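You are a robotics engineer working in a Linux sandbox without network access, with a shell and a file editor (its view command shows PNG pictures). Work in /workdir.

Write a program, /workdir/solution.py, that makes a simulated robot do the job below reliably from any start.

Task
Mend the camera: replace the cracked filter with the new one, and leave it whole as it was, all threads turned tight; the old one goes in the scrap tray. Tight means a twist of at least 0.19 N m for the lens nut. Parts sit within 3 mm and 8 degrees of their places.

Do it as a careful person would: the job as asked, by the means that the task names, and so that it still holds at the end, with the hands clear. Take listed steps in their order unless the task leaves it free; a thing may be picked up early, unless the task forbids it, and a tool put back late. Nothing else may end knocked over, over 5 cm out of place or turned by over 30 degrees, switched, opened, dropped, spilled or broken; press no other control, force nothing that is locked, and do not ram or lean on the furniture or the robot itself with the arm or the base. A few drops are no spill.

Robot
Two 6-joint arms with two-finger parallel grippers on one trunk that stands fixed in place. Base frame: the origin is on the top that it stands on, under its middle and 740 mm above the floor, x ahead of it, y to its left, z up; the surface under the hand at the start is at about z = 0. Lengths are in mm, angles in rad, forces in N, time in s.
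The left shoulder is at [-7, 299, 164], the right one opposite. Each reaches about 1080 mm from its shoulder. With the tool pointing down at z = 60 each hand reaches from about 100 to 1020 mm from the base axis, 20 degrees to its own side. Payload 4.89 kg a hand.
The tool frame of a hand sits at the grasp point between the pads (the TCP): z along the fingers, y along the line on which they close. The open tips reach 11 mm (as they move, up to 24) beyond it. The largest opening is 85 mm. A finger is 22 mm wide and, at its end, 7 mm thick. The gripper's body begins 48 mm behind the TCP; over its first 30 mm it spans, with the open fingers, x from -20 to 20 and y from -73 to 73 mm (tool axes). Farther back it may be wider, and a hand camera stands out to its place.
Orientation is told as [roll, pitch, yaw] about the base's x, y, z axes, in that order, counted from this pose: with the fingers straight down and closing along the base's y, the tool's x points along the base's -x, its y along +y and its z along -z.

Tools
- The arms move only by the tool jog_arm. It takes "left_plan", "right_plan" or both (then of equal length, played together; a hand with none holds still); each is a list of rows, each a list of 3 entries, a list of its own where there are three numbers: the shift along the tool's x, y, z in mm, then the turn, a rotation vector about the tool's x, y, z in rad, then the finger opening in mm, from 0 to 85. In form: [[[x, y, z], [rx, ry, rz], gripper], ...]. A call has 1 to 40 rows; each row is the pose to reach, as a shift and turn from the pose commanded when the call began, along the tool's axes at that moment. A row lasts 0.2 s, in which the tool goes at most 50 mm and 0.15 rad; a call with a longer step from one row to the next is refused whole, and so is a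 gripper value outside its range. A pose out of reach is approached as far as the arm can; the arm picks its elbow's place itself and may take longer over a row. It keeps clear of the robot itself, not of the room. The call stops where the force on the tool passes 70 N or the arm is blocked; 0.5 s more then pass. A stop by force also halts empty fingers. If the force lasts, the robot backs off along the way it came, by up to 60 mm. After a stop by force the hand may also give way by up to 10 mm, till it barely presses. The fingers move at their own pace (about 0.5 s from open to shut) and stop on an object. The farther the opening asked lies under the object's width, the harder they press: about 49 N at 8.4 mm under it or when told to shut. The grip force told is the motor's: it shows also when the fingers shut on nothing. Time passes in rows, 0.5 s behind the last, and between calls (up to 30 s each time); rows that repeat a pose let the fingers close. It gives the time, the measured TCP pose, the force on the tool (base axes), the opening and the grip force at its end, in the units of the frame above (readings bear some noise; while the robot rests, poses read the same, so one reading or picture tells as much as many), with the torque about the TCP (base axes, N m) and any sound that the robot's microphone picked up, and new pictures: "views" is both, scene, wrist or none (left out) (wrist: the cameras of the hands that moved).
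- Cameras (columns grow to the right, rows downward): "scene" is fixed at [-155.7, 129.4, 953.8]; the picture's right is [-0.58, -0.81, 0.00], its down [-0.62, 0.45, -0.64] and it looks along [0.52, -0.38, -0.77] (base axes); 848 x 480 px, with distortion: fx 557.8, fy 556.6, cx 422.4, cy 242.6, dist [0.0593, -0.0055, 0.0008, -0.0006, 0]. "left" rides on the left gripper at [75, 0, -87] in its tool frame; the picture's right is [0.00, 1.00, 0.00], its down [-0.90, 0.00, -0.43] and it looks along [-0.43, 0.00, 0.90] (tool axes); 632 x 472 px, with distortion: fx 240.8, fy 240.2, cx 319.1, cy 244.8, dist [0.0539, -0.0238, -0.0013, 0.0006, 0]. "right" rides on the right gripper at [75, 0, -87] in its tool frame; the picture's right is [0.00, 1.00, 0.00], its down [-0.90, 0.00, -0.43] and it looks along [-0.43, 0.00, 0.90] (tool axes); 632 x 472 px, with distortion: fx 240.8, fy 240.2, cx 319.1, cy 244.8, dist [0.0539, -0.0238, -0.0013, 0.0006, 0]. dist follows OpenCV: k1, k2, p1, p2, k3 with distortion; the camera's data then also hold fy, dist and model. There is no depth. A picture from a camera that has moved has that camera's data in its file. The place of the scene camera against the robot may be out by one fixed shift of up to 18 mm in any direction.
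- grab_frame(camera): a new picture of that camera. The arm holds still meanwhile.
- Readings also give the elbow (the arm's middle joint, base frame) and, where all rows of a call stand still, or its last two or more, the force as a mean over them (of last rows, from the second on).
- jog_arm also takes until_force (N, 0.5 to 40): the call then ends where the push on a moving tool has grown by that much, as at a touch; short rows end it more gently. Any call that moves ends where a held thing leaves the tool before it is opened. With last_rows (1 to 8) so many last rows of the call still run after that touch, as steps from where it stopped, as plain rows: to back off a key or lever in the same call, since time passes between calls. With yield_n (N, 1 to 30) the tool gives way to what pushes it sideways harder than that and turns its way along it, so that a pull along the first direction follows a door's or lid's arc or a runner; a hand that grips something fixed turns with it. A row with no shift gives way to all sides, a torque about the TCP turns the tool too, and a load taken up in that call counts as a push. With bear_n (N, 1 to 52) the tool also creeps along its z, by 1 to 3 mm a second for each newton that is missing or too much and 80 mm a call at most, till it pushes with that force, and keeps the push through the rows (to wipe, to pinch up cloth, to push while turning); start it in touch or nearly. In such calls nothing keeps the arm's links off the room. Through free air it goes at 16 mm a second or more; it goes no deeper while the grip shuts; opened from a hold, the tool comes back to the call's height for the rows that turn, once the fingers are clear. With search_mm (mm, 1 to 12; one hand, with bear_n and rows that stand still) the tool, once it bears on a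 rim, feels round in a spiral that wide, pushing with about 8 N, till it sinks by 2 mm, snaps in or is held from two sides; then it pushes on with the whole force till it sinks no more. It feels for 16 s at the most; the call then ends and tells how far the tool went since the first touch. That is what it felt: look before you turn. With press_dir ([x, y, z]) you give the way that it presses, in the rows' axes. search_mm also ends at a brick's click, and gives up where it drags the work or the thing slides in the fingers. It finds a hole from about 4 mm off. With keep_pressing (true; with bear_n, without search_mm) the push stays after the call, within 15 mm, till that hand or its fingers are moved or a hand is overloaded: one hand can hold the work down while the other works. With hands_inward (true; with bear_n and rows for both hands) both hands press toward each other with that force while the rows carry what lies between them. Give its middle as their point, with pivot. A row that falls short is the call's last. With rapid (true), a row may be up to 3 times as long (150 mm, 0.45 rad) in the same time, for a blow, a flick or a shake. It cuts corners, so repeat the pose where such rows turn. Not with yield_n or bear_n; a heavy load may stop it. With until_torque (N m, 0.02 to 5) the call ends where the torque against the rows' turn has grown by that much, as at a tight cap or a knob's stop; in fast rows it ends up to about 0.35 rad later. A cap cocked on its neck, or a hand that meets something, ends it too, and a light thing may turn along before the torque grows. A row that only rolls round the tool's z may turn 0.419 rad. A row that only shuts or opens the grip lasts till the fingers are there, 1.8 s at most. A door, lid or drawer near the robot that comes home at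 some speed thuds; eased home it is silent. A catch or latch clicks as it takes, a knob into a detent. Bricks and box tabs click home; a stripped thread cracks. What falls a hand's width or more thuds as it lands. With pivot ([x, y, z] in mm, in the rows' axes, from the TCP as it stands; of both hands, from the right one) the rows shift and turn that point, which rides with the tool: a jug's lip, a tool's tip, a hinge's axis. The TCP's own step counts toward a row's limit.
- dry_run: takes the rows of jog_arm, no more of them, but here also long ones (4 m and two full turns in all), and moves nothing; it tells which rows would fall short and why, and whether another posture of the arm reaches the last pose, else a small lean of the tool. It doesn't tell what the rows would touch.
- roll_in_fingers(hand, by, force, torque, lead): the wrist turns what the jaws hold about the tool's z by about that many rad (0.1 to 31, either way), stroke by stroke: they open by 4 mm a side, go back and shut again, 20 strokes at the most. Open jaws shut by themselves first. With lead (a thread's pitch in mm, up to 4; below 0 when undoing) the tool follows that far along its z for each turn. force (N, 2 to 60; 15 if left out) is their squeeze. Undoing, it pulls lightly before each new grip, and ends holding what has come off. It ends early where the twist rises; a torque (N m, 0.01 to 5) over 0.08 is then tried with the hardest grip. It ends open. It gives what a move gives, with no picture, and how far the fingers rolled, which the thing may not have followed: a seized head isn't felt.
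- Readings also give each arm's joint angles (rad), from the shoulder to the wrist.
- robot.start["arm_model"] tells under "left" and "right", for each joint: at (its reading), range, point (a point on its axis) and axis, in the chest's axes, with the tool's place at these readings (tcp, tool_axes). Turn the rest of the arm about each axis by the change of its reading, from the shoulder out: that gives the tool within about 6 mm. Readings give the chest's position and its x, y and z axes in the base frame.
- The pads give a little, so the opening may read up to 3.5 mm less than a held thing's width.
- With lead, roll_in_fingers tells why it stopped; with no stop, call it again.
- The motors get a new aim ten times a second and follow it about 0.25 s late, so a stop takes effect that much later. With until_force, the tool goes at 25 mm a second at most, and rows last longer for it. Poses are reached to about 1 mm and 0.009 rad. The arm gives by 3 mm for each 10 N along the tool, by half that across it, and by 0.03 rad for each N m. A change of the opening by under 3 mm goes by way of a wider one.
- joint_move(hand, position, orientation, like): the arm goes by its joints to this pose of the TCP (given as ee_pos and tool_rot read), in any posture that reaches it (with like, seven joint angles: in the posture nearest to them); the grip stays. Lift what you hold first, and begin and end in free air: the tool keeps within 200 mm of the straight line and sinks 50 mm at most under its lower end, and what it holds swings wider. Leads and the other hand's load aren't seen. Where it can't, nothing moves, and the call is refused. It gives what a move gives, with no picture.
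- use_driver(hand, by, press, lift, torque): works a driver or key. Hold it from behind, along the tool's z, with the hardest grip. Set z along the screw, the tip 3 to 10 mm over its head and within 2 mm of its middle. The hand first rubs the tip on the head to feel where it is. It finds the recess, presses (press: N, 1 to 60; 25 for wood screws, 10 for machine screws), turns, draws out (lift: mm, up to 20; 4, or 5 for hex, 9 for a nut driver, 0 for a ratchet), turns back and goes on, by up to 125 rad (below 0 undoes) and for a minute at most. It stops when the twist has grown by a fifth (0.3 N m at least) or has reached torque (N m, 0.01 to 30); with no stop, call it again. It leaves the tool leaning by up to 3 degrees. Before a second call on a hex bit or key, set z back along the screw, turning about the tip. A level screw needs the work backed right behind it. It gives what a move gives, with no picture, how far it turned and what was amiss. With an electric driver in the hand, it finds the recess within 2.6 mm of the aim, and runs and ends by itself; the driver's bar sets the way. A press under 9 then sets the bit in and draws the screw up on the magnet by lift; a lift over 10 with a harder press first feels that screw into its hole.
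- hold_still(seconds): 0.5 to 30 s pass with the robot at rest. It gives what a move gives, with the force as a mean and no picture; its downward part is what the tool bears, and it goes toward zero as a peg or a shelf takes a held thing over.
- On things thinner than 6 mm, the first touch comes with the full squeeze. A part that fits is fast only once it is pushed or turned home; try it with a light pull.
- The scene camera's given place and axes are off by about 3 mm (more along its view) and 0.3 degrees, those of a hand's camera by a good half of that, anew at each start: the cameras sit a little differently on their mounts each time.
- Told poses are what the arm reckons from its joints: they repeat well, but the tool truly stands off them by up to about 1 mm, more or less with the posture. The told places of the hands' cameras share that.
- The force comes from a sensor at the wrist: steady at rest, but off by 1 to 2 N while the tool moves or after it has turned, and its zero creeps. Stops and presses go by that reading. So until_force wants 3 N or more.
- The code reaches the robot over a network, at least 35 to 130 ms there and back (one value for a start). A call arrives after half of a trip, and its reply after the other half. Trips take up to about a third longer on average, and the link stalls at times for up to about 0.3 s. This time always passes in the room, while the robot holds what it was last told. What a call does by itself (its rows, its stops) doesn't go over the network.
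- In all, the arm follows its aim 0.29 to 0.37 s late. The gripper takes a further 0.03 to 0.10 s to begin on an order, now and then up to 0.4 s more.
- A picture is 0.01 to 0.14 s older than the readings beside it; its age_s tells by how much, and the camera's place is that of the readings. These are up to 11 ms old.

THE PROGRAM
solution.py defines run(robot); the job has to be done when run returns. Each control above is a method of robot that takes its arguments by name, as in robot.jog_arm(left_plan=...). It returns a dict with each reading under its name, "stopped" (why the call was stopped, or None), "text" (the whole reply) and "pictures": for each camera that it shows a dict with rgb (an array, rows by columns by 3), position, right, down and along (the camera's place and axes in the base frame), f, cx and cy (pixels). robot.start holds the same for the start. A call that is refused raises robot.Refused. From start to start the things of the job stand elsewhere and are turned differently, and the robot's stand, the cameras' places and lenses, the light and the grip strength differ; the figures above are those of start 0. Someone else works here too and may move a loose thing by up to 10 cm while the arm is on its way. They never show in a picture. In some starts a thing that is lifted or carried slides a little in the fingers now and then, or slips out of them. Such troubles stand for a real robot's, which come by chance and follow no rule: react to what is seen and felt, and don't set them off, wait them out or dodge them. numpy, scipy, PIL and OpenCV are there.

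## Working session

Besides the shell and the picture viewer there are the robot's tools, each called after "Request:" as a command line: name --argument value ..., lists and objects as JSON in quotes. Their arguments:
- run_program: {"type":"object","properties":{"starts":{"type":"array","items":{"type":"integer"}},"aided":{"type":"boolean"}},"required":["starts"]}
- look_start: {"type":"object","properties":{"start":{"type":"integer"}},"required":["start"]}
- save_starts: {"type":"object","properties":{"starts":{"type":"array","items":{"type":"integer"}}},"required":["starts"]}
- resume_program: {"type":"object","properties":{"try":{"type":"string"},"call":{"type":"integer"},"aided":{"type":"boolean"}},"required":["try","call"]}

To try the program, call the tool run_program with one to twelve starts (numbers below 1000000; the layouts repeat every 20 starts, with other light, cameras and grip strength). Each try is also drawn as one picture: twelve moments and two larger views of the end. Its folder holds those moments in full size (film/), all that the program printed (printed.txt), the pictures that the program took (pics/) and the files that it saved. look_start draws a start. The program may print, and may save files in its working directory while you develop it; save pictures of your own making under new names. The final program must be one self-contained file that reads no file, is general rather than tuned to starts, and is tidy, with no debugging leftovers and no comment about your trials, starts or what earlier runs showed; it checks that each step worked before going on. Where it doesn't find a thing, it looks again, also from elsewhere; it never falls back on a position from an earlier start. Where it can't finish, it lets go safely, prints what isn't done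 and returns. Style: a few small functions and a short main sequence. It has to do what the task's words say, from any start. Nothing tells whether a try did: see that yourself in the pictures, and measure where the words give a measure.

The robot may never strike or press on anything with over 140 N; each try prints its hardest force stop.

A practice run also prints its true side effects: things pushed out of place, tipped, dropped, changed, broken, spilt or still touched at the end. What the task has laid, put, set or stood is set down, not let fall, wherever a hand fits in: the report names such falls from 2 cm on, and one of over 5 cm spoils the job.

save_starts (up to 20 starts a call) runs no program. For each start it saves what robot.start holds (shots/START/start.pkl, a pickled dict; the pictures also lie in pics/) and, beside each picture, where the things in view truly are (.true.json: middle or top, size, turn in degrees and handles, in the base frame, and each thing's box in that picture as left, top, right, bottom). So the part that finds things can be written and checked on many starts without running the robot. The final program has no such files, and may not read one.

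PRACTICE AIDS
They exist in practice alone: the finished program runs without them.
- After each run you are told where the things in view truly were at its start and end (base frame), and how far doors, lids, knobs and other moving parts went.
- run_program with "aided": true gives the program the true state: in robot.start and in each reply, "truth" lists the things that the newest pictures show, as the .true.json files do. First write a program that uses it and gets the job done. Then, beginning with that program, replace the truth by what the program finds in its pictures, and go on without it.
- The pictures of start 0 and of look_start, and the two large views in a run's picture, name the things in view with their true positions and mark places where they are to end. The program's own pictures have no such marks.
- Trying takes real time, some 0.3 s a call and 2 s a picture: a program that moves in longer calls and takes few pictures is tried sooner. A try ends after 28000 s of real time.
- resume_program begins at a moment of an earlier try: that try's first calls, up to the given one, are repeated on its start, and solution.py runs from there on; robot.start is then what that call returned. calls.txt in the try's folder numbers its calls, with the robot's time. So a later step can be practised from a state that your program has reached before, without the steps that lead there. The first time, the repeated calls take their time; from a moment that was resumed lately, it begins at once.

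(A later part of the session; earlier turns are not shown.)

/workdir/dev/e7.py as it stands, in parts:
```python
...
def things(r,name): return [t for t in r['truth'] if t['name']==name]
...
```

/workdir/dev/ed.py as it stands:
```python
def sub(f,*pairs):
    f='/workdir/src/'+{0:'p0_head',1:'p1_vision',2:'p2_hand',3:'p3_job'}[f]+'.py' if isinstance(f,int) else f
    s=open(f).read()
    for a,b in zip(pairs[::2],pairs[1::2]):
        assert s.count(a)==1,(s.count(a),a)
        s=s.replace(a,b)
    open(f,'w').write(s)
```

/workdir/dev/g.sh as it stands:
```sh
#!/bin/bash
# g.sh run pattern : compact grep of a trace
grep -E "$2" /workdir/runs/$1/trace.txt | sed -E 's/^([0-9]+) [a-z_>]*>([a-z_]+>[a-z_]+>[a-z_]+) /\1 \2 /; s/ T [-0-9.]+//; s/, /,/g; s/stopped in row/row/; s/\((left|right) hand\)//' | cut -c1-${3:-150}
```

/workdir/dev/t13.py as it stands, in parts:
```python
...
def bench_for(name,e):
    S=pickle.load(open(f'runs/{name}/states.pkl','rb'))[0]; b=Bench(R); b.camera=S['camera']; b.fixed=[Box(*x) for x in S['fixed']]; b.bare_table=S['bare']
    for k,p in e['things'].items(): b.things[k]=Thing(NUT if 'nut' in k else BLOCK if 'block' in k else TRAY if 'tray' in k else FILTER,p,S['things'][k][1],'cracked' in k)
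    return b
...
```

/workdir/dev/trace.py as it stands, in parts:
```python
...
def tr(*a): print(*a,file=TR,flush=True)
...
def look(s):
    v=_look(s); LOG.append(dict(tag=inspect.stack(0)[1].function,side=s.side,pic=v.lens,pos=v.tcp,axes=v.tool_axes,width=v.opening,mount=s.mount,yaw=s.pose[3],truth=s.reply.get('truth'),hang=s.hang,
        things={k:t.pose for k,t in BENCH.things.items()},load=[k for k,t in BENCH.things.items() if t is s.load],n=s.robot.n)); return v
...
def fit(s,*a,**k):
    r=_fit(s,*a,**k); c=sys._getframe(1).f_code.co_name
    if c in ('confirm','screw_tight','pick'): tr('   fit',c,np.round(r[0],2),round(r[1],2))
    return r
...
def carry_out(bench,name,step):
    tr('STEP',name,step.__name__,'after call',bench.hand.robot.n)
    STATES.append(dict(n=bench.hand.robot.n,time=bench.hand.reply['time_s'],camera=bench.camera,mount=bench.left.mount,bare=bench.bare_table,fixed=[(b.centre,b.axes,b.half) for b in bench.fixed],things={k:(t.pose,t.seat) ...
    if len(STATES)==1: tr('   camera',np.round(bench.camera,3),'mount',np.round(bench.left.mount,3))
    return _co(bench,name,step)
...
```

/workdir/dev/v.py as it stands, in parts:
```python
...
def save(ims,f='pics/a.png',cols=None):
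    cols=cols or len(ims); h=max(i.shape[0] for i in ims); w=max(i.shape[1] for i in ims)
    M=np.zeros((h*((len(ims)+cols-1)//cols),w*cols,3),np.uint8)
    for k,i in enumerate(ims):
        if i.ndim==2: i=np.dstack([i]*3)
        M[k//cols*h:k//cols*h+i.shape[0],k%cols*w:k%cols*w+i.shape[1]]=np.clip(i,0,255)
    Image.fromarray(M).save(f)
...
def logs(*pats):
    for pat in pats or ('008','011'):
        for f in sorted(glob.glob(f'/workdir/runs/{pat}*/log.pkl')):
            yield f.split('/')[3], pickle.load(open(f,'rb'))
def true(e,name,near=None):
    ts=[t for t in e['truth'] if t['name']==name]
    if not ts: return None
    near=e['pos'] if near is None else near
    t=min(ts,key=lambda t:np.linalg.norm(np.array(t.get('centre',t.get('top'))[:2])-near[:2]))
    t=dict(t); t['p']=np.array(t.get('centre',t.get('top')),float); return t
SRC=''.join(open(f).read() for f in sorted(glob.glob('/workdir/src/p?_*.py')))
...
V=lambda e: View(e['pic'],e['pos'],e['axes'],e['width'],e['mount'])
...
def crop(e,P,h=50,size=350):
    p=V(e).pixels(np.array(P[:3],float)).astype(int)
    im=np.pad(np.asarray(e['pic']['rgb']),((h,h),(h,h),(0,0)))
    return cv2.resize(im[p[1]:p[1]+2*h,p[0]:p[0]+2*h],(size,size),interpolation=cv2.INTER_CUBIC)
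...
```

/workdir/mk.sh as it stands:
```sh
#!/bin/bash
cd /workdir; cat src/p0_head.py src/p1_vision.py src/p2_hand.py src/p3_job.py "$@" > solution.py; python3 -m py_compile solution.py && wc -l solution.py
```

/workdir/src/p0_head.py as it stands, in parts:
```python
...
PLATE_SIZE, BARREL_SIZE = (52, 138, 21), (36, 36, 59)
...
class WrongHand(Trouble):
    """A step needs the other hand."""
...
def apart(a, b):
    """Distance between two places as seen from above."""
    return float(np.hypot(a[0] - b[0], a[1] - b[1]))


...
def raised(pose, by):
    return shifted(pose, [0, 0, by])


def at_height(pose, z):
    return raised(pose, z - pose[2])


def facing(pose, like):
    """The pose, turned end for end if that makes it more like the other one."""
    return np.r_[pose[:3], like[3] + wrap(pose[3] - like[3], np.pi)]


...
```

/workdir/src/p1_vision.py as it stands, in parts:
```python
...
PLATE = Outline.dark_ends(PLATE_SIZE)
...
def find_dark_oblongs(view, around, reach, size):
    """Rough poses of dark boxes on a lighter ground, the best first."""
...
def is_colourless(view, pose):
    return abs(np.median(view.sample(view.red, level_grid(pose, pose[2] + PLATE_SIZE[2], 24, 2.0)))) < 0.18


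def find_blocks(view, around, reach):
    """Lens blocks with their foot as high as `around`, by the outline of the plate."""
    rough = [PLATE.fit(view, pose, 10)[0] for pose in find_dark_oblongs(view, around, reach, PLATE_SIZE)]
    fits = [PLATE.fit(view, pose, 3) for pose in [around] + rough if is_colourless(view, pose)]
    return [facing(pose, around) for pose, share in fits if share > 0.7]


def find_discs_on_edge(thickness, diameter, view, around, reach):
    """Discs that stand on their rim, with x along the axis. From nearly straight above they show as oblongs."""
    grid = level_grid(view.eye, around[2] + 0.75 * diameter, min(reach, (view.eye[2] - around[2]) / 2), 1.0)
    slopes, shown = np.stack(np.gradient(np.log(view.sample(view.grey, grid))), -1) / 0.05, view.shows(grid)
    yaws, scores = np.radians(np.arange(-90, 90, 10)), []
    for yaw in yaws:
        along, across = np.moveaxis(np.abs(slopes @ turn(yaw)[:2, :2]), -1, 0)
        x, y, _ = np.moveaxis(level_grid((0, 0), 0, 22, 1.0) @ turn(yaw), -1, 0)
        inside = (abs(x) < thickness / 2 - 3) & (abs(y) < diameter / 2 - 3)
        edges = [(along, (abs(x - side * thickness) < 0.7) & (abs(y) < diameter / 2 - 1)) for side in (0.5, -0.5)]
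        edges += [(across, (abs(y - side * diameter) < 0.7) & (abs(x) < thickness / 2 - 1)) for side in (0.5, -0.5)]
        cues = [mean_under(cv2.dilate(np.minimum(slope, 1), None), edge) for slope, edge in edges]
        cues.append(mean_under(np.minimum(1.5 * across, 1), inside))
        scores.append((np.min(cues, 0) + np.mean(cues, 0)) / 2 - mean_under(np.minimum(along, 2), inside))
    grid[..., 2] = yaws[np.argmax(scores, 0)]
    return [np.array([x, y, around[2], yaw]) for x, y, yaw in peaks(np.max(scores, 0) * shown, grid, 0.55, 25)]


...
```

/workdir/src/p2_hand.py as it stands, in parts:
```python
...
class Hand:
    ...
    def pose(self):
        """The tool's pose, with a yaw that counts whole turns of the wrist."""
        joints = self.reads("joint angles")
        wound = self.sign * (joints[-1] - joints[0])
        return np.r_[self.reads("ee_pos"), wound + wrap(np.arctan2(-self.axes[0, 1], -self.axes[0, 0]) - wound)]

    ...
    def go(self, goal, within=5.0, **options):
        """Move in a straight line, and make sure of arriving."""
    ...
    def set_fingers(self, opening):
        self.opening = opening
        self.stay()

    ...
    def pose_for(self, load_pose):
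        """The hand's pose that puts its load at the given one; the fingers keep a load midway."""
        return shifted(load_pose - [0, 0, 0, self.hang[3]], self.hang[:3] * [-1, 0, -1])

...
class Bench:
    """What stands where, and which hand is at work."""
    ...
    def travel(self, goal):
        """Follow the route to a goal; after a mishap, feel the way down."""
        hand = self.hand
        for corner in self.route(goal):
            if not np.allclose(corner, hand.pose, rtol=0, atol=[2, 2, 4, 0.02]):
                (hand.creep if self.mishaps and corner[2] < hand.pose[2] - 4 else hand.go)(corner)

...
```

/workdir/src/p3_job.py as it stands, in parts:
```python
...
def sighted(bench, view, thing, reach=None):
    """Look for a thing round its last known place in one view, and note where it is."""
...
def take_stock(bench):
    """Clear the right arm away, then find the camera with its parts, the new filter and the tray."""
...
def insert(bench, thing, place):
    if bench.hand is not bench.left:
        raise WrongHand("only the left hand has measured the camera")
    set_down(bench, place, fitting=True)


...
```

Request:
run_program --starts '[400,403,404,406,407,409,411,412,413,415,417,419]' --aided false

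```text
start 400: the program ran to its end; ended at 970 s after 262 calls; force stops 0; side effects: none; picture: runs/033_start400/film.png
truly, at the start (base frame, mm): new filter middle [175.0, -89.0, 7.0], turned -114.0 degrees; lens block middle [280.0, -65.0, 89.0], turned -90.0 degrees; lens nut middle [280.0, -9.0, 88.0], turned -90.0 degrees; lens nut middle [280.0, -121.0, 88.0], turned -90.0 degrees; scrap tray top [280.0, -385.0, 4.0], turned -90.0 degrees; leaflet middle [545.0, -15.0, 133.0], turned -86.0 degrees; notebook middle [560.0, -535.0, 7.0], turned -83.0 degrees; scrap tray middle [280.0, -385.0, 11.0], turned -90.0 degrees
truly, at the end (base frame, mm): lens block middle [280.0, -65.0, 89.0], turned -90.0 degrees; lens nut middle [280.0, -9.0, 88.0], turned 178.0 degrees; lens nut middle [280.0, -121.0, 88.0], turned 166.0 degrees; cracked filter middle [280.0, -384.0, 11.0], turned -90.0 degrees; scrap tray top [280.0, -385.0, 4.0], turned -90.0 degrees; leaflet middle [545.0, -15.0, 133.0], turned -86.0 degrees; scrap tray middle [280.0, -385.0, 11.0], turned -90.0 degrees
The camera is mended.

start 403: the program ran to its end; ended at 1041 s after 275 calls; force stops 0; side effects: none; picture: runs/033_start403/film.png
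truly, at the start (base frame, mm): new filter middle [322.0, -238.0, 7.0], turned 117.0 degrees; lens block middle [230.0, -65.0, 89.0], turned -90.0 degrees; lens nut middle [230.0, -9.0, 88.0], turned -90.0 degrees; lens nut middle [230.0, -121.0, 88.0], turned -90.0 degrees; scrap tray top [165.0, -291.0, 4.0], turned -27.0 degrees; leaflet middle [449.0, 26.0, 133.0], turned -98.0 degrees; notebook middle [510.0, -535.0, 7.0], turned -83.0 degrees
truly, at the end (base frame, mm): lens block middle [230.0, -65.0, 89.0], turned -90.0 degrees; lens nut middle [230.0, -9.0, 88.0], turned 148.0 degrees; lens nut middle [230.0, -121.0, 88.0], turned -81.0 degrees; cracked filter middle [165.0, -292.0, 11.0], turned -90.0 degrees; scrap tray top [165.0, -291.0, 4.0], turned -27.0 degrees; scrap tray middle [165.0, -291.0, 11.0], turned -27.0 degrees; leaflet middle [449.0, 26.0, 133.0], turned -98.0 degrees
The camera is mended.

start 404: the program ran to its end; ended at 1164 s after 332 calls; force stops 0; side effects: none; picture: runs/033_start404/film.png
truly, at the start (base frame, mm): new filter middle [291.0, -77.0, 7.0], turned 50.0 degrees; lens block middle [180.0, 85.0, 89.0], turned -90.0 degrees; lens nut middle [180.0, 141.0, 88.0], turned -90.0 degrees; lens nut middle [180.0, 29.0, 88.0], turned -90.0 degrees; scrap tray top [146.0, -212.0, 4.0], turned 68.0 degrees; leaflet middle [432.0, 186.0, 133.0], turned -87.0 degrees; notebook middle [460.0, -385.0, 7.0], turned -83.0 degrees
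truly, at the end (base frame, mm): lens block middle [180.0, 85.0, 89.0], turned -90.0 degrees; lens nut middle [180.0, 141.0, 88.0], turned -173.0 degrees; lens nut middle [180.0, 29.0, 88.0], turned -162.0 degrees; cracked filter middle [145.0, -212.0, 11.0], turned -90.0 degrees; scrap tray top [146.0, -212.0, 4.0], turned 68.0 degrees; leaflet middle [432.0, 186.0, 133.0], turned -87.0 degrees; scrap tray middle [146.0, -212.0, 11.0], turned 68.0 degrees; white mailer left front ear middle [-68.0, -1004.0, 2.0], turned to -0.0 degrees (shut 90.0, open 0.0); white mailer left inner wall middle [20.0, -929.0, 2.0], turned to 0.0 degrees (shut 90.0, open 0.0); white mailer left wall top middle [20.0, -962.0, 2.0], turned to 0.0 degrees (shut 90.0, open 0.0); vision chip case middle [65.0, -810.0, 9.0], turned -6.0 degrees; white mailer left outer wall middle [20.0, -996.0, 2.0], turned to -0.0 degrees (shut 90.0, open 0.0)
truly, parts that move: white mailer left inner wall turns from 90 (shut) to 0 (open) degrees: 0 at the start, 0 to 0 on the way, 0 at the end; white mailer left wall top turns from 90 (shut) to 0 (open) degrees: 0 at the start, 0 to 0 on the way, 0 at the end; white mailer left outer wall turns from 90 (shut) to 0 (open) degrees: -0 at the start, -0 to -0 on the way, -0 at the end; white mailer left front ear turns from 90 (shut) to 0 (open) degrees: -0 at the start, -0 to -0 on the way, -0 at the end
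The lens block: it slipped out of the fingers.
The lens block: it has shifted in the fingers.
The lens block: it has shifted in the fingers.
The camera is mended.

start 406: the program ran to its end; ended at 1013 s after 260 calls; force stops 0; side effects: none; picture: runs/033_start406/film.png
truly, at the start (base frame, mm): new filter middle [225.0, -70.0, 7.0], turned 173.0 degrees; lens block middle [280.0, 85.0, 89.0], turned -90.0 degrees; lens nut middle [280.0, 141.0, 88.0], turned -90.0 degrees; lens nut middle [280.0, 29.0, 88.0], turned -90.0 degrees; scrap tray top [316.0, -189.0, 4.0], turned 134.0 degrees; leaflet middle [506.0, 189.0, 133.0], turned -79.0 degrees; notebook middle [560.0, -385.0, 7.0], turned -83.0 degrees; scrap tray middle [316.0, -189.0, 11.0], turned 134.0 degrees
truly, at the end (base frame, mm): lens block middle [280.0, 85.0, 89.0], turned -90.0 degrees; lens nut middle [280.0, 141.0, 88.0], turned -114.0 degrees; lens nut middle [280.0, 29.0, 88.0], turned -176.0 degrees; cracked filter middle [317.0, -190.0, 11.0], turned -104.0 degrees; scrap tray top [316.0, -189.0, 4.0], turned 134.0 degrees; leaflet middle [506.0, 189.0, 133.0], turned -79.0 degrees; scrap tray middle [316.0, -189.0, 11.0], turned 134.0 degrees; white mailer left front ear middle [32.0, -1004.0, 2.0], turned to -0.0 degrees (shut 90.0, open 0.0)
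truly, parts that move: white mailer left front ear turns from 90 (shut) to 0 (open) degrees: -0 at the start, -0 to -0 on the way, -0 at the end
The camera is mended.

start 407: the program ran to its end; ended at 995 s after 264 calls; force stops 0; side effects: none; picture: runs/033_start407/film.png
truly, at the start (base frame, mm): new filter middle [219.0, 15.0, 7.0], turned 172.0 degrees; lens block middle [330.0, 135.0, 89.0], turned -90.0 degrees; lens nut middle [330.0, 191.0, 88.0], turned -90.0 degrees; lens nut middle [330.0, 79.0, 88.0], turned -90.0 degrees; scrap tray top [310.0, -150.0, 4.0], turned -164.0 degrees; leaflet middle [588.0, 167.0, 133.0], turned -94.0 degrees; parts bin middle [620.0, 635.0, 63.0], turned -90.0 degrees; scrap tray middle [310.0, -150.0, 11.0], turned -164.0 degrees
truly, at the end (base frame, mm): lens block middle [330.0, 135.0, 89.0], turned -90.0 degrees; lens nut middle [330.0, 191.0, 88.0], turned -130.0 degrees; lens nut middle [330.0, 79.0, 88.0], turned -145.0 degrees; cracked filter middle [311.0, -150.0, 11.0], turned -90.0 degrees; scrap tray top [310.0, -150.0, 4.0], turned -164.0 degrees; leaflet middle [588.0, 167.0, 133.0], turned -94.0 degrees; scrap tray middle [310.0, -150.0, 11.0], turned -164.0 degrees
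The camera is mended.

start 409: the program ran to its end; ended at 1001 s after 264 calls; force stops 0; side effects: none; picture: runs/033_start409/film.png
truly, at the start (base frame, mm): new filter middle [395.0, -190.0, 7.0], turned -89.0 degrees; lens block middle [280.0, -15.0, 89.0], turned -90.0 degrees; lens nut middle [280.0, 41.0, 88.0], turned -90.0 degrees; lens nut middle [280.0, -71.0, 88.0], turned -90.0 degrees; scrap tray top [280.0, -335.0, 4.0], turned -90.0 degrees; leaflet middle [562.0, -108.0, 133.0], turned -94.0 degrees; notebook middle [560.0, -485.0, 7.0], turned -83.0 degrees
truly, at the end (base frame, mm): lens block middle [281.0, -15.0, 89.0], turned -90.0 degrees; lens nut middle [280.0, 41.0, 88.0], turned -166.0 degrees; lens nut middle [280.0, -71.0, 88.0], turned 179.0 degrees; cracked filter middle [279.0, -335.0, 11.0], turned -90.0 degrees; scrap tray top [280.0, -335.0, 4.0], turned -90.0 degrees; leaflet middle [562.0, -108.0, 133.0], turned -94.0 degrees; scrap tray middle [280.0, -335.0, 11.0], turned -90.0 degrees
The camera is mended.

start 411: the program ran to its end; ended at 972 s after 269 calls; force stops 0; side effects: none; picture: runs/033_start411/film.png
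truly, at the start (base frame, mm): new filter middle [168.0, 31.0, 7.0], turned 171.0 degrees; lens block middle [280.0, 85.0, 89.0], turned -90.0 degrees; lens nut middle [280.0, 141.0, 88.0], turned -90.0 degrees; lens nut middle [280.0, 29.0, 88.0], turned -90.0 degrees; scrap tray top [285.0, -168.0, 4.0], turned -90.0 degrees; leaflet middle [551.0, -41.0, 133.0], turned -97.0 degrees; parts bin middle [570.0, 585.0, 63.0], turned -90.0 degrees; notebook middle [560.0, -385.0, 7.0], turned -83.0 degrees; scrap tray middle [285.0, -168.0, 11.0], turned -90.0 degrees
truly, at the end (base frame, mm): lens block middle [281.0, 85.0, 89.0], turned -90.0 degrees; lens nut middle [280.0, 141.0, 88.0], turned -145.0 degrees; lens nut middle [280.0, 29.0, 88.0], turned -163.0 degrees; cracked filter middle [284.0, -167.0, 11.0], turned -90.0 degrees; scrap tray top [285.0, -168.0, 4.0], turned -90.0 degrees; scrap tray middle [285.0, -168.0, 11.0], turned -90.0 degrees; leaflet middle [551.0, -41.0, 133.0], turned -97.0 degrees; white mailer left front ear middle [32.0, -1004.0, 2.0], turned to -0.0 degrees (shut 90.0, open 0.0)
truly, parts that move: white mailer left front ear turns from 90 (shut) to 0 (open) degrees: -0 at the start, -0 to -0 on the way, -0 at the end
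The camera is mended.

start 412: the program ran to its end; ended at 1004 s after 273 calls; force stops 0; side effects: none; picture: runs/033_start412/film.png
truly, at the start (base frame, mm): new filter middle [82.0, -193.0, 7.0], turned 158.0 degrees; lens block middle [230.0, -15.0, 89.0], turned -90.0 degrees; lens nut middle [230.0, 41.0, 88.0], turned -90.0 degrees; lens nut middle [230.0, -71.0, 88.0], turned -90.0 degrees; scrap tray top [278.0, -176.0, 4.0], turned -150.0 degrees; leaflet middle [497.0, -109.0, 133.0], turned -85.0 degrees; notebook middle [510.0, -485.0, 7.0], turned -83.0 degrees
truly, at the end (base frame, mm): lens block middle [230.0, -15.0, 89.0], turned -90.0 degrees; lens nut middle [230.0, 41.0, 88.0], turned -153.0 degrees; lens nut middle [230.0, -71.0, 88.0], turned 170.0 degrees; cracked filter middle [278.0, -176.0, 11.0], turned -90.0 degrees; scrap tray top [278.0, -176.0, 4.0], turned -150.0 degrees; scrap tray middle [278.0, -176.0, 11.0], turned -150.0 degrees; leaflet middle [497.0, -109.0, 133.0], turned -85.0 degrees
The camera is mended.

start 413: the program ran to its end; ended at 991 s after 268 calls; force stops 0; side effects: none; picture: runs/033_start413/film.png
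truly, at the start (base frame, mm): new filter middle [280.0, -229.0, 7.0], turned -59.0 degrees; lens block middle [230.0, -15.0, 89.0], turned -90.0 degrees; lens nut middle [230.0, 41.0, 88.0], turned -90.0 degrees; lens nut middle [230.0, -71.0, 88.0], turned -90.0 degrees; scrap tray top [230.0, -335.0, 4.0], turned -90.0 degrees; notebook middle [510.0, -485.0, 7.0], turned -83.0 degrees; leaflet middle [489.0, -114.0, 133.0], turned -87.0 degrees; masking tape middle [525.0, -750.0, 13.0], turned -90.0 degrees
truly, at the end (base frame, mm): lens block middle [230.0, -15.0, 89.0], turned -90.0 degrees; lens nut middle [230.0, 41.0, 88.0], turned -153.0 degrees; lens nut middle [230.0, -71.0, 88.0], turned 170.0 degrees; cracked filter middle [229.0, -335.0, 11.0], turned -120.0 degrees; scrap tray top [230.0, -335.0, 4.0], turned -90.0 degrees; leaflet middle [489.0, -114.0, 133.0], turned -87.0 degrees; scrap tray middle [230.0, -335.0, 11.0], turned -90.0 degrees
The camera is mended.

start 415: the program ran to its end; ended at 1004 s after 262 calls; force stops 0; side effects: none; picture: runs/033_start415/film.png
truly, at the start (base frame, mm): new filter middle [310.0, -164.0, 7.0], turned 108.0 degrees; lens block middle [230.0, 35.0, 89.0], turned -90.0 degrees; lens nut middle [230.0, 91.0, 88.0], turned -90.0 degrees; lens nut middle [230.0, -21.0, 88.0], turned -90.0 degrees; scrap tray top [170.0, -247.0, 4.0], turned -22.0 degrees; leaflet middle [392.0, 165.0, 133.0], turned -84.0 degrees; notebook middle [510.0, -435.0, 7.0], turned -83.0 degrees
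truly, at the end (base frame, mm): lens block middle [230.0, 35.0, 89.0], turned -90.0 degrees; lens nut middle [230.0, 91.0, 88.0], turned -173.0 degrees; lens nut middle [230.0, -21.0, 88.0], turned -154.0 degrees; cracked filter middle [171.0, -247.0, 11.0], turned -90.0 degrees; scrap tray top [170.0, -247.0, 4.0], turned -22.0 degrees; leaflet middle [392.0, 165.0, 133.0], turned -84.0 degrees; scrap tray middle [170.0, -247.0, 11.0], turned -22.0 degrees; white mailer left front ear middle [-18.0, -1054.0, 2.0], turned to -0.0 degrees (shut 90.0, open 0.0)
truly, parts that move: white mailer left front ear turns from 90 (shut) to 0 (open) degrees: -0 at the start, -0 to -0 on the way, -0 at the end
The camera is mended.

start 417: the program ran to its end; ended at 1058 s after 284 calls; force stops 0; side effects: none; picture: runs/033_start417/film.png
truly, at the start (base frame, mm): new filter middle [59.0, -208.0, 7.0], turned 14.0 degrees; lens block middle [130.0, 35.0, 89.0], turned -90.0 degrees; lens nut middle [130.0, 91.0, 88.0], turned -90.0 degrees; lens nut middle [130.0, -21.0, 88.0], turned -90.0 degrees; scrap tray top [170.0, -137.0, 4.0], turned 84.0 degrees; leaflet middle [394.0, -67.0, 133.0], turned -95.0 degrees; notebook middle [410.0, -435.0, 7.0], turned -83.0 degrees
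truly, at the end (base frame, mm): lens block middle [130.0, 35.0, 89.0], turned -90.0 degrees; lens nut middle [130.0, 91.0, 88.0], turned 164.0 degrees; lens nut middle [130.0, -21.0, 88.0], turned -21.0 degrees; cracked filter middle [169.0, -138.0, 11.0], turned -90.0 degrees; scrap tray top [170.0, -137.0, 4.0], turned 84.0 degrees; scrap tray middle [170.0, -137.0, 11.0], turned 84.0 degrees; leaflet middle [394.0, -67.0, 133.0], turned -95.0 degrees; vision chip case middle [15.0, -860.0, 9.0], turned -6.0 degrees; white mailer left inner wall middle [-30.0, -979.0, 2.0], turned to 0.0 degrees (shut 90.0, open 0.0); white mailer left wall top middle [-30.0, -1012.0, 2.0], turned to 0.0 degrees (shut 90.0, open 0.0); white mailer left front ear middle [-118.0, -1054.0, 2.0], turned to -0.0 degrees (shut 90.0, open 0.0); white mailer left outer wall middle [-30.0, -1046.0, 2.0], turned to -0.0 degrees (shut 90.0, open 0.0)
truly, parts that move: white mailer left inner wall turns from 90 (shut) to 0 (open) degrees: 0 at the start, 0 to 0 on the way, 0 at the end; white mailer left wall top turns from 90 (shut) to 0 (open) degrees: 0 at the start, 0 to 0 on the way, 0 at the end; white mailer left front ear turns from 90 (shut) to 0 (open) degrees: -0 at the start, -0 to -0 on the way, -0 at the end; white mailer left outer wall turns from 90 (shut) to 0 (open) degrees: -0 at the start, -0 to -0 on the way, -0 at the end
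The lens block: it has shifted in the fingers.
The camera is mended.

start 419: the program ran to its end; ended at 1388 s after 586 calls; force stops 0; side effects: none; picture: runs/033_start419/film.png
truly, at the start (base frame, mm): new filter middle [230.0, -13.0, 7.0], turned -147.0 degrees; lens block middle [130.0, 35.0, 89.0], turned -90.0 degrees; lens nut middle [130.0, 91.0, 88.0], turned -90.0 degrees; lens nut middle [130.0, -21.0, 88.0], turned -90.0 degrees; leaflet middle [395.0, -67.0, 133.0], turned -83.0 degrees; notebook middle [410.0, -435.0, 7.0], turned -83.0 degrees
truly, at the end (base frame, mm): new filter middle [230.0, -13.0, 7.0], turned -147.0 degrees; lens block middle [130.0, 30.0, 108.0], turned -91.0 degrees; lens nut middle [226.0, 155.0, 8.0], turned -168.0 degrees; lens nut middle [167.0, -133.0, 8.0], turned -30.0 degrees; cracked filter middle [130.0, 35.0, 65.0], turned -90.0 degrees; scrap tray top [45.0, -236.0, 4.0], turned 92.0 degrees; notebook middle [410.0, -435.0, 7.0], turned -83.0 degrees; leaflet middle [395.0, -67.0, 133.0], turned -83.0 degrees; scrap tray middle [45.0, -236.0, 11.0], turned 92.0 degrees; vision chip case middle [15.0, -860.0, 9.0], turned -6.0 degrees; white mailer left inner wall middle [-30.0, -979.0, 2.0], turned to 0.0 degrees (shut 90.0, open 0.0); white mailer left wall top middle [-30.0, -1012.0, 2.0], turned to 0.0 degrees (shut 90.0, open 0.0); white mailer left front ear middle [-118.0, -1054.0, 2.0], turned to -0.0 degrees (shut 90.0, open 0.0); white mailer left outer wall middle [-30.0, -1046.0, 2.0], turned to -0.0 degrees (shut 90.0, open 0.0)
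truly, parts that move: white mailer left inner wall turns from 90 (shut) to 0 (open) degrees: 0 at the start, 0 to 0 on the way, 0 at the end; white mailer left outer wall turns from 90 (shut) to 0 (open) degrees: -0 at the start, -0 to -0 on the way, -0 at the end; white mailer left front ear turns from 90 (shut) to 0 (open) degrees: -0 at the start, -0 to -0 on the way, -0 at the end; white mailer left wall top turns from 90 (shut) to 0 (open) degrees: 0 at the start, 0 to 0 on the way, 0 at the end
The lens block: it slipped out of the fingers.
The lens block: it is nowhere to be seen.
The lens block: it is not where it seemed to be.
The lens block: it is not where it seemed to be.
The lens block: it is nowhere to be seen.
The lens block: it is nowhere to be seen.
The lens block: it is nowhere to be seen.
The lens block: it is not where it seemed to be.
The lens block: it is nowhere to be seen.
Giving up: too many mishaps with the lens block. Not done: lens block, put aside; cracked filter, put in tray; new filter, put in place; lens block, put in place; left nut, screw tight; right nut, screw tight
```

```bash
cd /workdir && dev/g.sh 033_start419 "." 170 | sed -n '/STEP lens block/,$p' | head -26; cat > /tmp/a.py <<'EOF'
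import sys; sys.path.insert(0,'dev')
from v import *; exec(SRC)
L=next(logs('033_start419'))[1]
i=[i for i,e in enumerate(L) if e['load']==['lens block']][0]
save([crop(e,(130,30,100),110,400) for e in L[i+1:i+7]],cols=3)
EOF
python3 /tmp/a.py
```

```text
STEP lens block put_aside after call 86
88 look_around>travel>go l 481.3 [166.1,-131.7,306.7] [0.0,-0.52] F [0.1,0.0,-0.6] w 50.4 0.1     
89 look_around>travel>go l 483.1 [130.2,34.9,307.0] [-0.004,-0.002] F [-0.3,1.3,-2.1] w 50.4 0.1     
90 look>look>stay l 484.0 [130.5,34.7,306.9] [-0.004,-0.003] F [-0.3,1.3,-2.1] w 50.4 0.1    PIC19 
92 approach>travel>go l 487.0 [130.6,34.8,154.9] [0.004,-0.004] F [-0.1,1.6,-2.3] w 50.4 0.0     
93 look>look>stay l 488.0 [130.5,34.8,155.0] [0.004,-0.004] F [-0.3,1.3,-2.2] w 50.4 0.2    PIC20 
94 take>approach>go l 489.8 [130.5,34.6,152.0] [-0.003,0.005] F [0.0,1.5,-2.1] w 50.4 0.0     
95 approach>creep>go l 492.5 [131.2,35.9,110.0] [-0.004,-0.004] F [-0.4,-0.5,0.3] w 50.4 0.0     
96 approach>creep>go l 493.7 [129.9,34.0,110.1] [0.003,-0.003] F [0.0,0.4,-0.1] w 50.4 0.0     
97 approach>creep>go l 494.8 [130.8,34.5,109.9] [0.003,-0.003] F [-0.2,-0.1,-0.1] w 50.4 0.1     
98 hold>set_fingers>stay l 496.0 [130.3,35.3,110.1] [0.003,-0.003] F [-0.3,0.6,0.4] w 36.0 47.0     
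   hang [  0.192  -0.395 -51.156   0.002]
99 look>look>stay l 496.9 [130.3,35.3,110.1] [0.003,-0.003] F [-0.4,0.5,1.2] w 36.0 46.7    PIC21 
   fit pick [130.64  35.43  58.94   0.  ] 1.0
   hang [  0.344   0.133 -51.156   0.004]
100 pick>lift>go l 498.9 [130.6,34.6,133.7] [-0.003,-0.003] F [0.1,-0.1,-1.7] w 36.0 47.1     
101 set_down>travel>go l 501.3 [130.8,34.3,178.9] [-0.003,-0.003] F [-0.2,0.2,-0.3] w 27.2 0.1   row 2 : the held thing left the tool; the comman  
102 let_go l 502.6 [130.1,34.9,250.1] [-0.003,-0.003] F [-0.2,0.5,-0.6] w 27.2 0.1     
104 look_around>travel>go l 504.1 [130.5,34.5,307.4] [0.005,-0.004] F [-0.1,0.2,0.0] w 50.4 0.0     
105 look_around>travel>go l 505.9 [131.2,34.5,306.3] [-0.002,-0.524] F [0.2,-2.1,1.7] w 50.4 0.0     
106 look>look>stay l 506.8 [131.2,34.4,306.3] [-0.002,-0.522] F [0.1,-1.6,1.6] w 50.4 0.0    PIC22 
108 travel>creep>go l 509.1 [131.6,34.8,300.1] [-0.002,-0.522] F [0.1,0.3,0.5] w 50.4 0.2     
109 look>look>stay l 510.1 [131.6,34.8,300.2] [-0.002,-0.522] F [-0.2,0.3,0.5] w 50.4 0.0    PIC23 
111 look_around>travel>go l 512.4 [150.0,-0.2,299.5] [-0.002,-0.522] F [-0.1,0.9,0.0] w 50.4 0.0     
112 travel>creep>go l 515.3 [151.0,-0.0,250.7] [0.005,-0.53] F [0.2,0.0,0.5] w 50.4 0.0     
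113 look>look>stay l 516.3 [150.9,-0.0,250.8] [0.005,-0.53] F [0.1,0.1,0.6] w 50.4 0.0    PIC24 
```

View /workdir/pics/a.png

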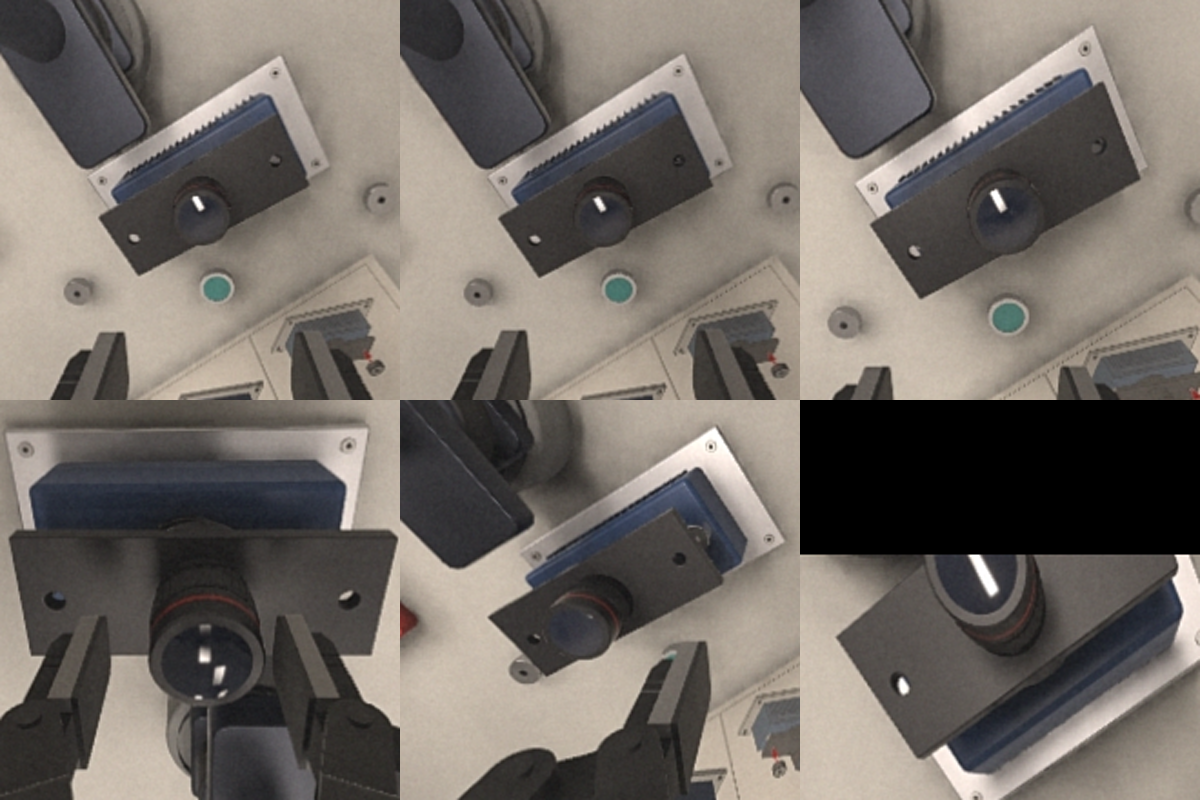

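```bash
cd /workdir && python3 - <<'EOF'
import sys; sys.path.insert(0,'dev')
from ed import sub
sub(1,'''    """Lens blocks with their foot as high as `around`, by the outline of the plate."""
''','''    """Lens blocks with their foot as high as `around` or else propped up on something, by the plate's outline."""
''','''    fits = [PLATE.fit(view, pose, 3) for pose in [around] + rough if is_colourless(view, pose)]
    return [facing(pose, around) for pose, share in fits if share > 0.7]
''','''    propped = [PLATE.fit(view, pose, 12, free=(1, 1, 1, 1))[0] for pose in rough]
    fits = [PLATE.fit(view, pose, 3) for pose in [around] + rough + propped
            if -1 < pose[2] - around[2] < 24 and is_colourless(view, pose)]
    return [facing(pose, around) for pose, share in fits if share > 0.7]
''')
EOF
cat > dev/t15.py <<'EOF'
from t13 import *
name=sys.argv[1]; key=sys.argv[2]; L=next(logs(name))[1]
for i in map(int,sys.argv[3:]):
    b=bench_for(name,L[i]); b.mishaps=1; t=b.things[key]; tt=true(L[i],'lens nut' if 'nut' in key else key) if L[i]['truth'] else None
    print(i,L[i]['tag'],L[i]['pos'],sighted(b,V(L[i]),t) and t.pose, tt and (tt['p'],tt['tilt']))
EOF
python3 dev/t15.py 033_start419 "lens block" 19 20 22 23 24 25 26 27
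cat > dev/drops3.py <<'EOF'

# ---- development: drop parts right over their seats and recover
NAMES={'left nut':'lens nut','right nut':'lens nut'}
def _run(robot):
    bench=Bench(robot); take_stock(bench); rng=np.random.default_rng(int(bench.camera[0]*1e5))
    def dropper(key):
        def drop(bench,thing):
            hand=bench.hand
            if hand is not bench.left: raise WrongHand('left')
            a=raised(hand.pose_for(thing.seat),rng.uniform(26,50)); bench.travel(a)
            r=rng.choice([0,5,10,18,30]); w=rng.uniform(0,6.28)
            hand.go(a+[r*np.cos(w),r*np.sin(w),0,rng.normal()*r*.004])
            hand.load=None; hand.set_fingers(thing.kind.width+6); thing.pose=raised(hand.pose,-thing.kind.grip_z)
            hand.go(at_height(hand.pose,300)); hand.look()
            ts=[t for t in hand.reply['truth'] if t['name']==NAMES.get(key,key) and not any(o is not thing and o.kind is thing.kind and apart(o.pose,t['centre'])<5 for o in bench.things.values())]
            s=f"{key[0]}{key.split()[1][0]} {[(t['tilt'],*np.round(np.array(t['centre'])-bench.camera[:3]).astype(int).tolist()) for t in ts]}".replace(', ',',')
            print(s); tr('DROP',s)
        return drop
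    try:
        for key,count,last in (('left nut',0,put_aside),('right nut',0,put_aside),('lens block',5,put_aside),('cracked filter',5,put_in_tray)):
            for _ in range(count): carry_out(bench,key,dropper(key))
            carry_out(bench,key,last)
    except Trouble as t: print(t)
ATTEMPTS=3
EOF
./mk.sh dev/trace.py dev/drops3.py
```

```text
19 look_around [ 130.5   34.7  306.9] [130.93  34.98  58.94  -0.  ] None
20 approach [ 130.5   34.8  155. ] [130.54  34.9   58.94  -0.  ] None
22 look_around [ 131.2   34.4  306.3] False None
23 look_around [ 131.6   34.8  300.2] False None
24 look_around [150.9  -0.  250.8] [136.26  35.01  58.94  -0.01] None
25 approach [ 136.3   34.8  154.7] False None
26 look_around [ 150.8  149.6  249.2] False None
27 look_around [ 281.2    0.4  249.4] False None
1144 solution.py
```

```bash
cd /workdir && cat > /tmp/a.py <<'EOF'
import sys; sys.path.insert(0,'dev')
from t13 import *
L=next(logs('033_start419'))[1]
for i in (19,22,23,24,25,26,27):
    v=V(L[i])
    for z in (58,80):
        for p in find_dark_oblongs(v,np.array([130,35,z,0.]),10,PLATE_SIZE):
            if apart(p,(130,30))>30: continue
            r,s=PLATE.fit(v,p,10); q,s2=PLATE.fit(v,r,12,free=(1,1,1,1)); print(i,z,p,r,round(s,2),q,round(s2,2),is_colourless(v,q))
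    print('   true',PLATE.fit(v,[130,30,78,-.02],3))
EOF
python3 /tmp/a.py
```

```text
19 58 [ 127.   35.   58.    0.] [131.14  34.95  58.    -0.  ] 1.0 [131.11  34.98  58.39  -0.  ] 1.0 True
19 80 [ 121.   35.   80.    0.] [124.03  36.55  80.    -0.  ] 0.34 [131.08  34.98  58.37  -0.  ] 1.0 True
   true (array([ 124.83,   30.29,   78.  ,    0.  ]), np.float32(0.94400406))
22 58 [ 130.   29.   58.    0.] [136.57  32.99  58.    -0.01] 0.7 [129.56  31.23  80.38  -0.01] 0.99 True
22 80 [ 124.   29.   80.    0.] [129.66  31.17  80.    -0.01] 1.0 [129.55  31.22  80.34  -0.01] 0.98 True
   true (array([130.31,  30.77,  78.  ,  -0.01]), np.float32(0.9875))
23 58 [ 130.   29.   58.    0.] [137.12  32.49  58.    -0.01] 0.58 [130.07  31.54  80.12  -0.01] 0.98 True
23 80 [ 124.   32.   80.    0.] [130.11  31.51  80.    -0.01] 0.98 [130.07  31.54  80.06  -0.01] 0.98 True
   true (array([130.73,  31.09,  78.  ,  -0.01]), np.float32(1.0))
24 58 [ 130.   29.   58.    0.] [136.44  24.39  58.    -0.01] 0.77 [130.52  30.26  77.95  -0.01] 1.0 True
24 80 [ 130.   32.   80.    0.] [129.89  30.32  80.    -0.01] 1.0 [130.53  30.25  77.95  -0.01] 1.0 True
   true (array([130.51,  30.26,  78.  ,  -0.01]), np.float32(1.0))
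25 58 [ 145.   35.   58.    0.] [ 143.2    39.12   58.      0.04] 0.31 [ 139.97   40.96   53.32    0.03] 0.45 True
25 80 [ 157.   32.   80.    0.] [ 155.73   29.49   80.      0.02] 0.27 [ 153.65   30.11   77.8     0.01] 0.47 True
   true (array([130.43,  30.17,  78.  ,  -0.01]), np.float32(0.81716406))
26 58 [ 127.   53.   58.    0.] [ 134.62   48.16   58.      0.09] 0.38 [ 134.42   42.83   62.2     0.08] 0.61 True
26 80 [ 124.   50.   80.    0.] [ 127.08   47.9    80.      0.04] 0.52 [127.39  39.4   87.62  -0.01] 0.95 True
   true (array([130.32,  30.34,  78.  ,  -0.01]), np.float32(1.0))
27 58 [142.    23.    58.    -0.26] [138.38  27.93  58.    -0.31] 0.18 [147.38  27.88  77.78  -0.32] 0.31 True
27 80 [151.    23.    80.    -0.35] [155.3   23.53  80.    -0.44] 0.27 [155.26  24.01  79.51  -0.45] 0.27 True
   true (array([130.7 ,  30.31,  78.  ,  -0.01]), np.float32(0.53827494))
```

```bash
cd /workdir && python3 - <<'EOF'
s=open('src/p1_vision.py').read()
a=s.index('def find_blocks('); b=s.index('def find_discs_on_edge')
s=s[:a]+'''def find_blocks(view, around, reach):
    """Lens blocks with their foot as high as `around` or else propped up on something, by the plate's outline."""
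    rough = [around] + [PLATE.fit(view, pose, 10)[0] for pose in find_dark_oblongs(view, around, reach, PLATE_SIZE)]
    propped = [PLATE.fit(view, raised(pose, 10), 10, free=(1, 1, 1, 1))[0] for pose in rough]
    rough += [pose for pose in propped if 4 < pose[2] - around[2] < 24]
    fits = [PLATE.fit(view, pose, 3) for pose in rough if is_colourless(view, pose)]
    fits.sort(key=lambda fit: fit[0][2] / 200 - fit[1])
    return [facing(pose, around) for pose, share in fits if share > 0.7]


'''+s[b:]
open('src/p1_vision.py','w').write(s)
EOF
python3 dev/t15.py 033_start419 "lens block" 19 20 22 23 24 25 26 27
cat > dev/t16.py <<'EOF'
from t13 import *
from multiprocessing import Pool
def one(name):
    L=next(logs(name+'/..//'+name) if 0 else logs(name))[1]; out=[]
    for i,e in enumerate(L):
        if e['tag']=='pick' and e['load']==['lens block']:
            ref=e['things']['lens block']
            for j in (i-2,i-1):
                b=bench_for(name,L[j]); t=b.things['lens block']; ok=sighted(b,V(L[j]),t,10 if j==i-1 else None)
                d=t.pose-ref
                out.append((name,j,j-i,ok,d))
    return out
if __name__=='__main__':
    names=[f.split('/')[1] for p in sys.argv[1:] for f in sorted(glob.glob(f'runs/{p}*/states.pkl'))]
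    R_=sum(Pool(6).map(one,names),[]); print(len(R_))
    for name,j,k,ok,d in R_:
        if not ok or abs(d[2])>1 or np.hypot(*d[:2])>(4 if k==-2 else .5): print(name,j,k,ok,d)
EOF
nproc; time python3 dev/t16.py 027 028 033
```

```text
19 look_around [ 130.5   34.7  306.9] [130.87  34.99  58.94  -0.  ] None
20 approach [ 130.5   34.8  155. ] [130.53  34.9   58.94  -0.  ] None
22 look_around [ 131.2   34.4  306.3] [129.61  31.22  80.24  -0.01] None
23 look_around [ 131.6   34.8  300.2] [130.11  31.53  80.    -0.01] None
24 look_around [150.9  -0.  250.8] [130.54  30.25  77.89  -0.01] None
25 approach [ 136.3   34.8  154.7] False None
26 look_around [ 150.8  149.6  249.2] False None
27 look_around [ 281.2    0.4  249.4] False None
2
146
027_start206 36 -2 True [52.74 53.91 -0.   -0.14]
real	1m31.208s
user	2m53.107s
sys	0m3.891s
```

```bash
cd /workdir && ./mk.sh dev/trace.py dev/drops3.py
```

```text
1145 solution.py
```

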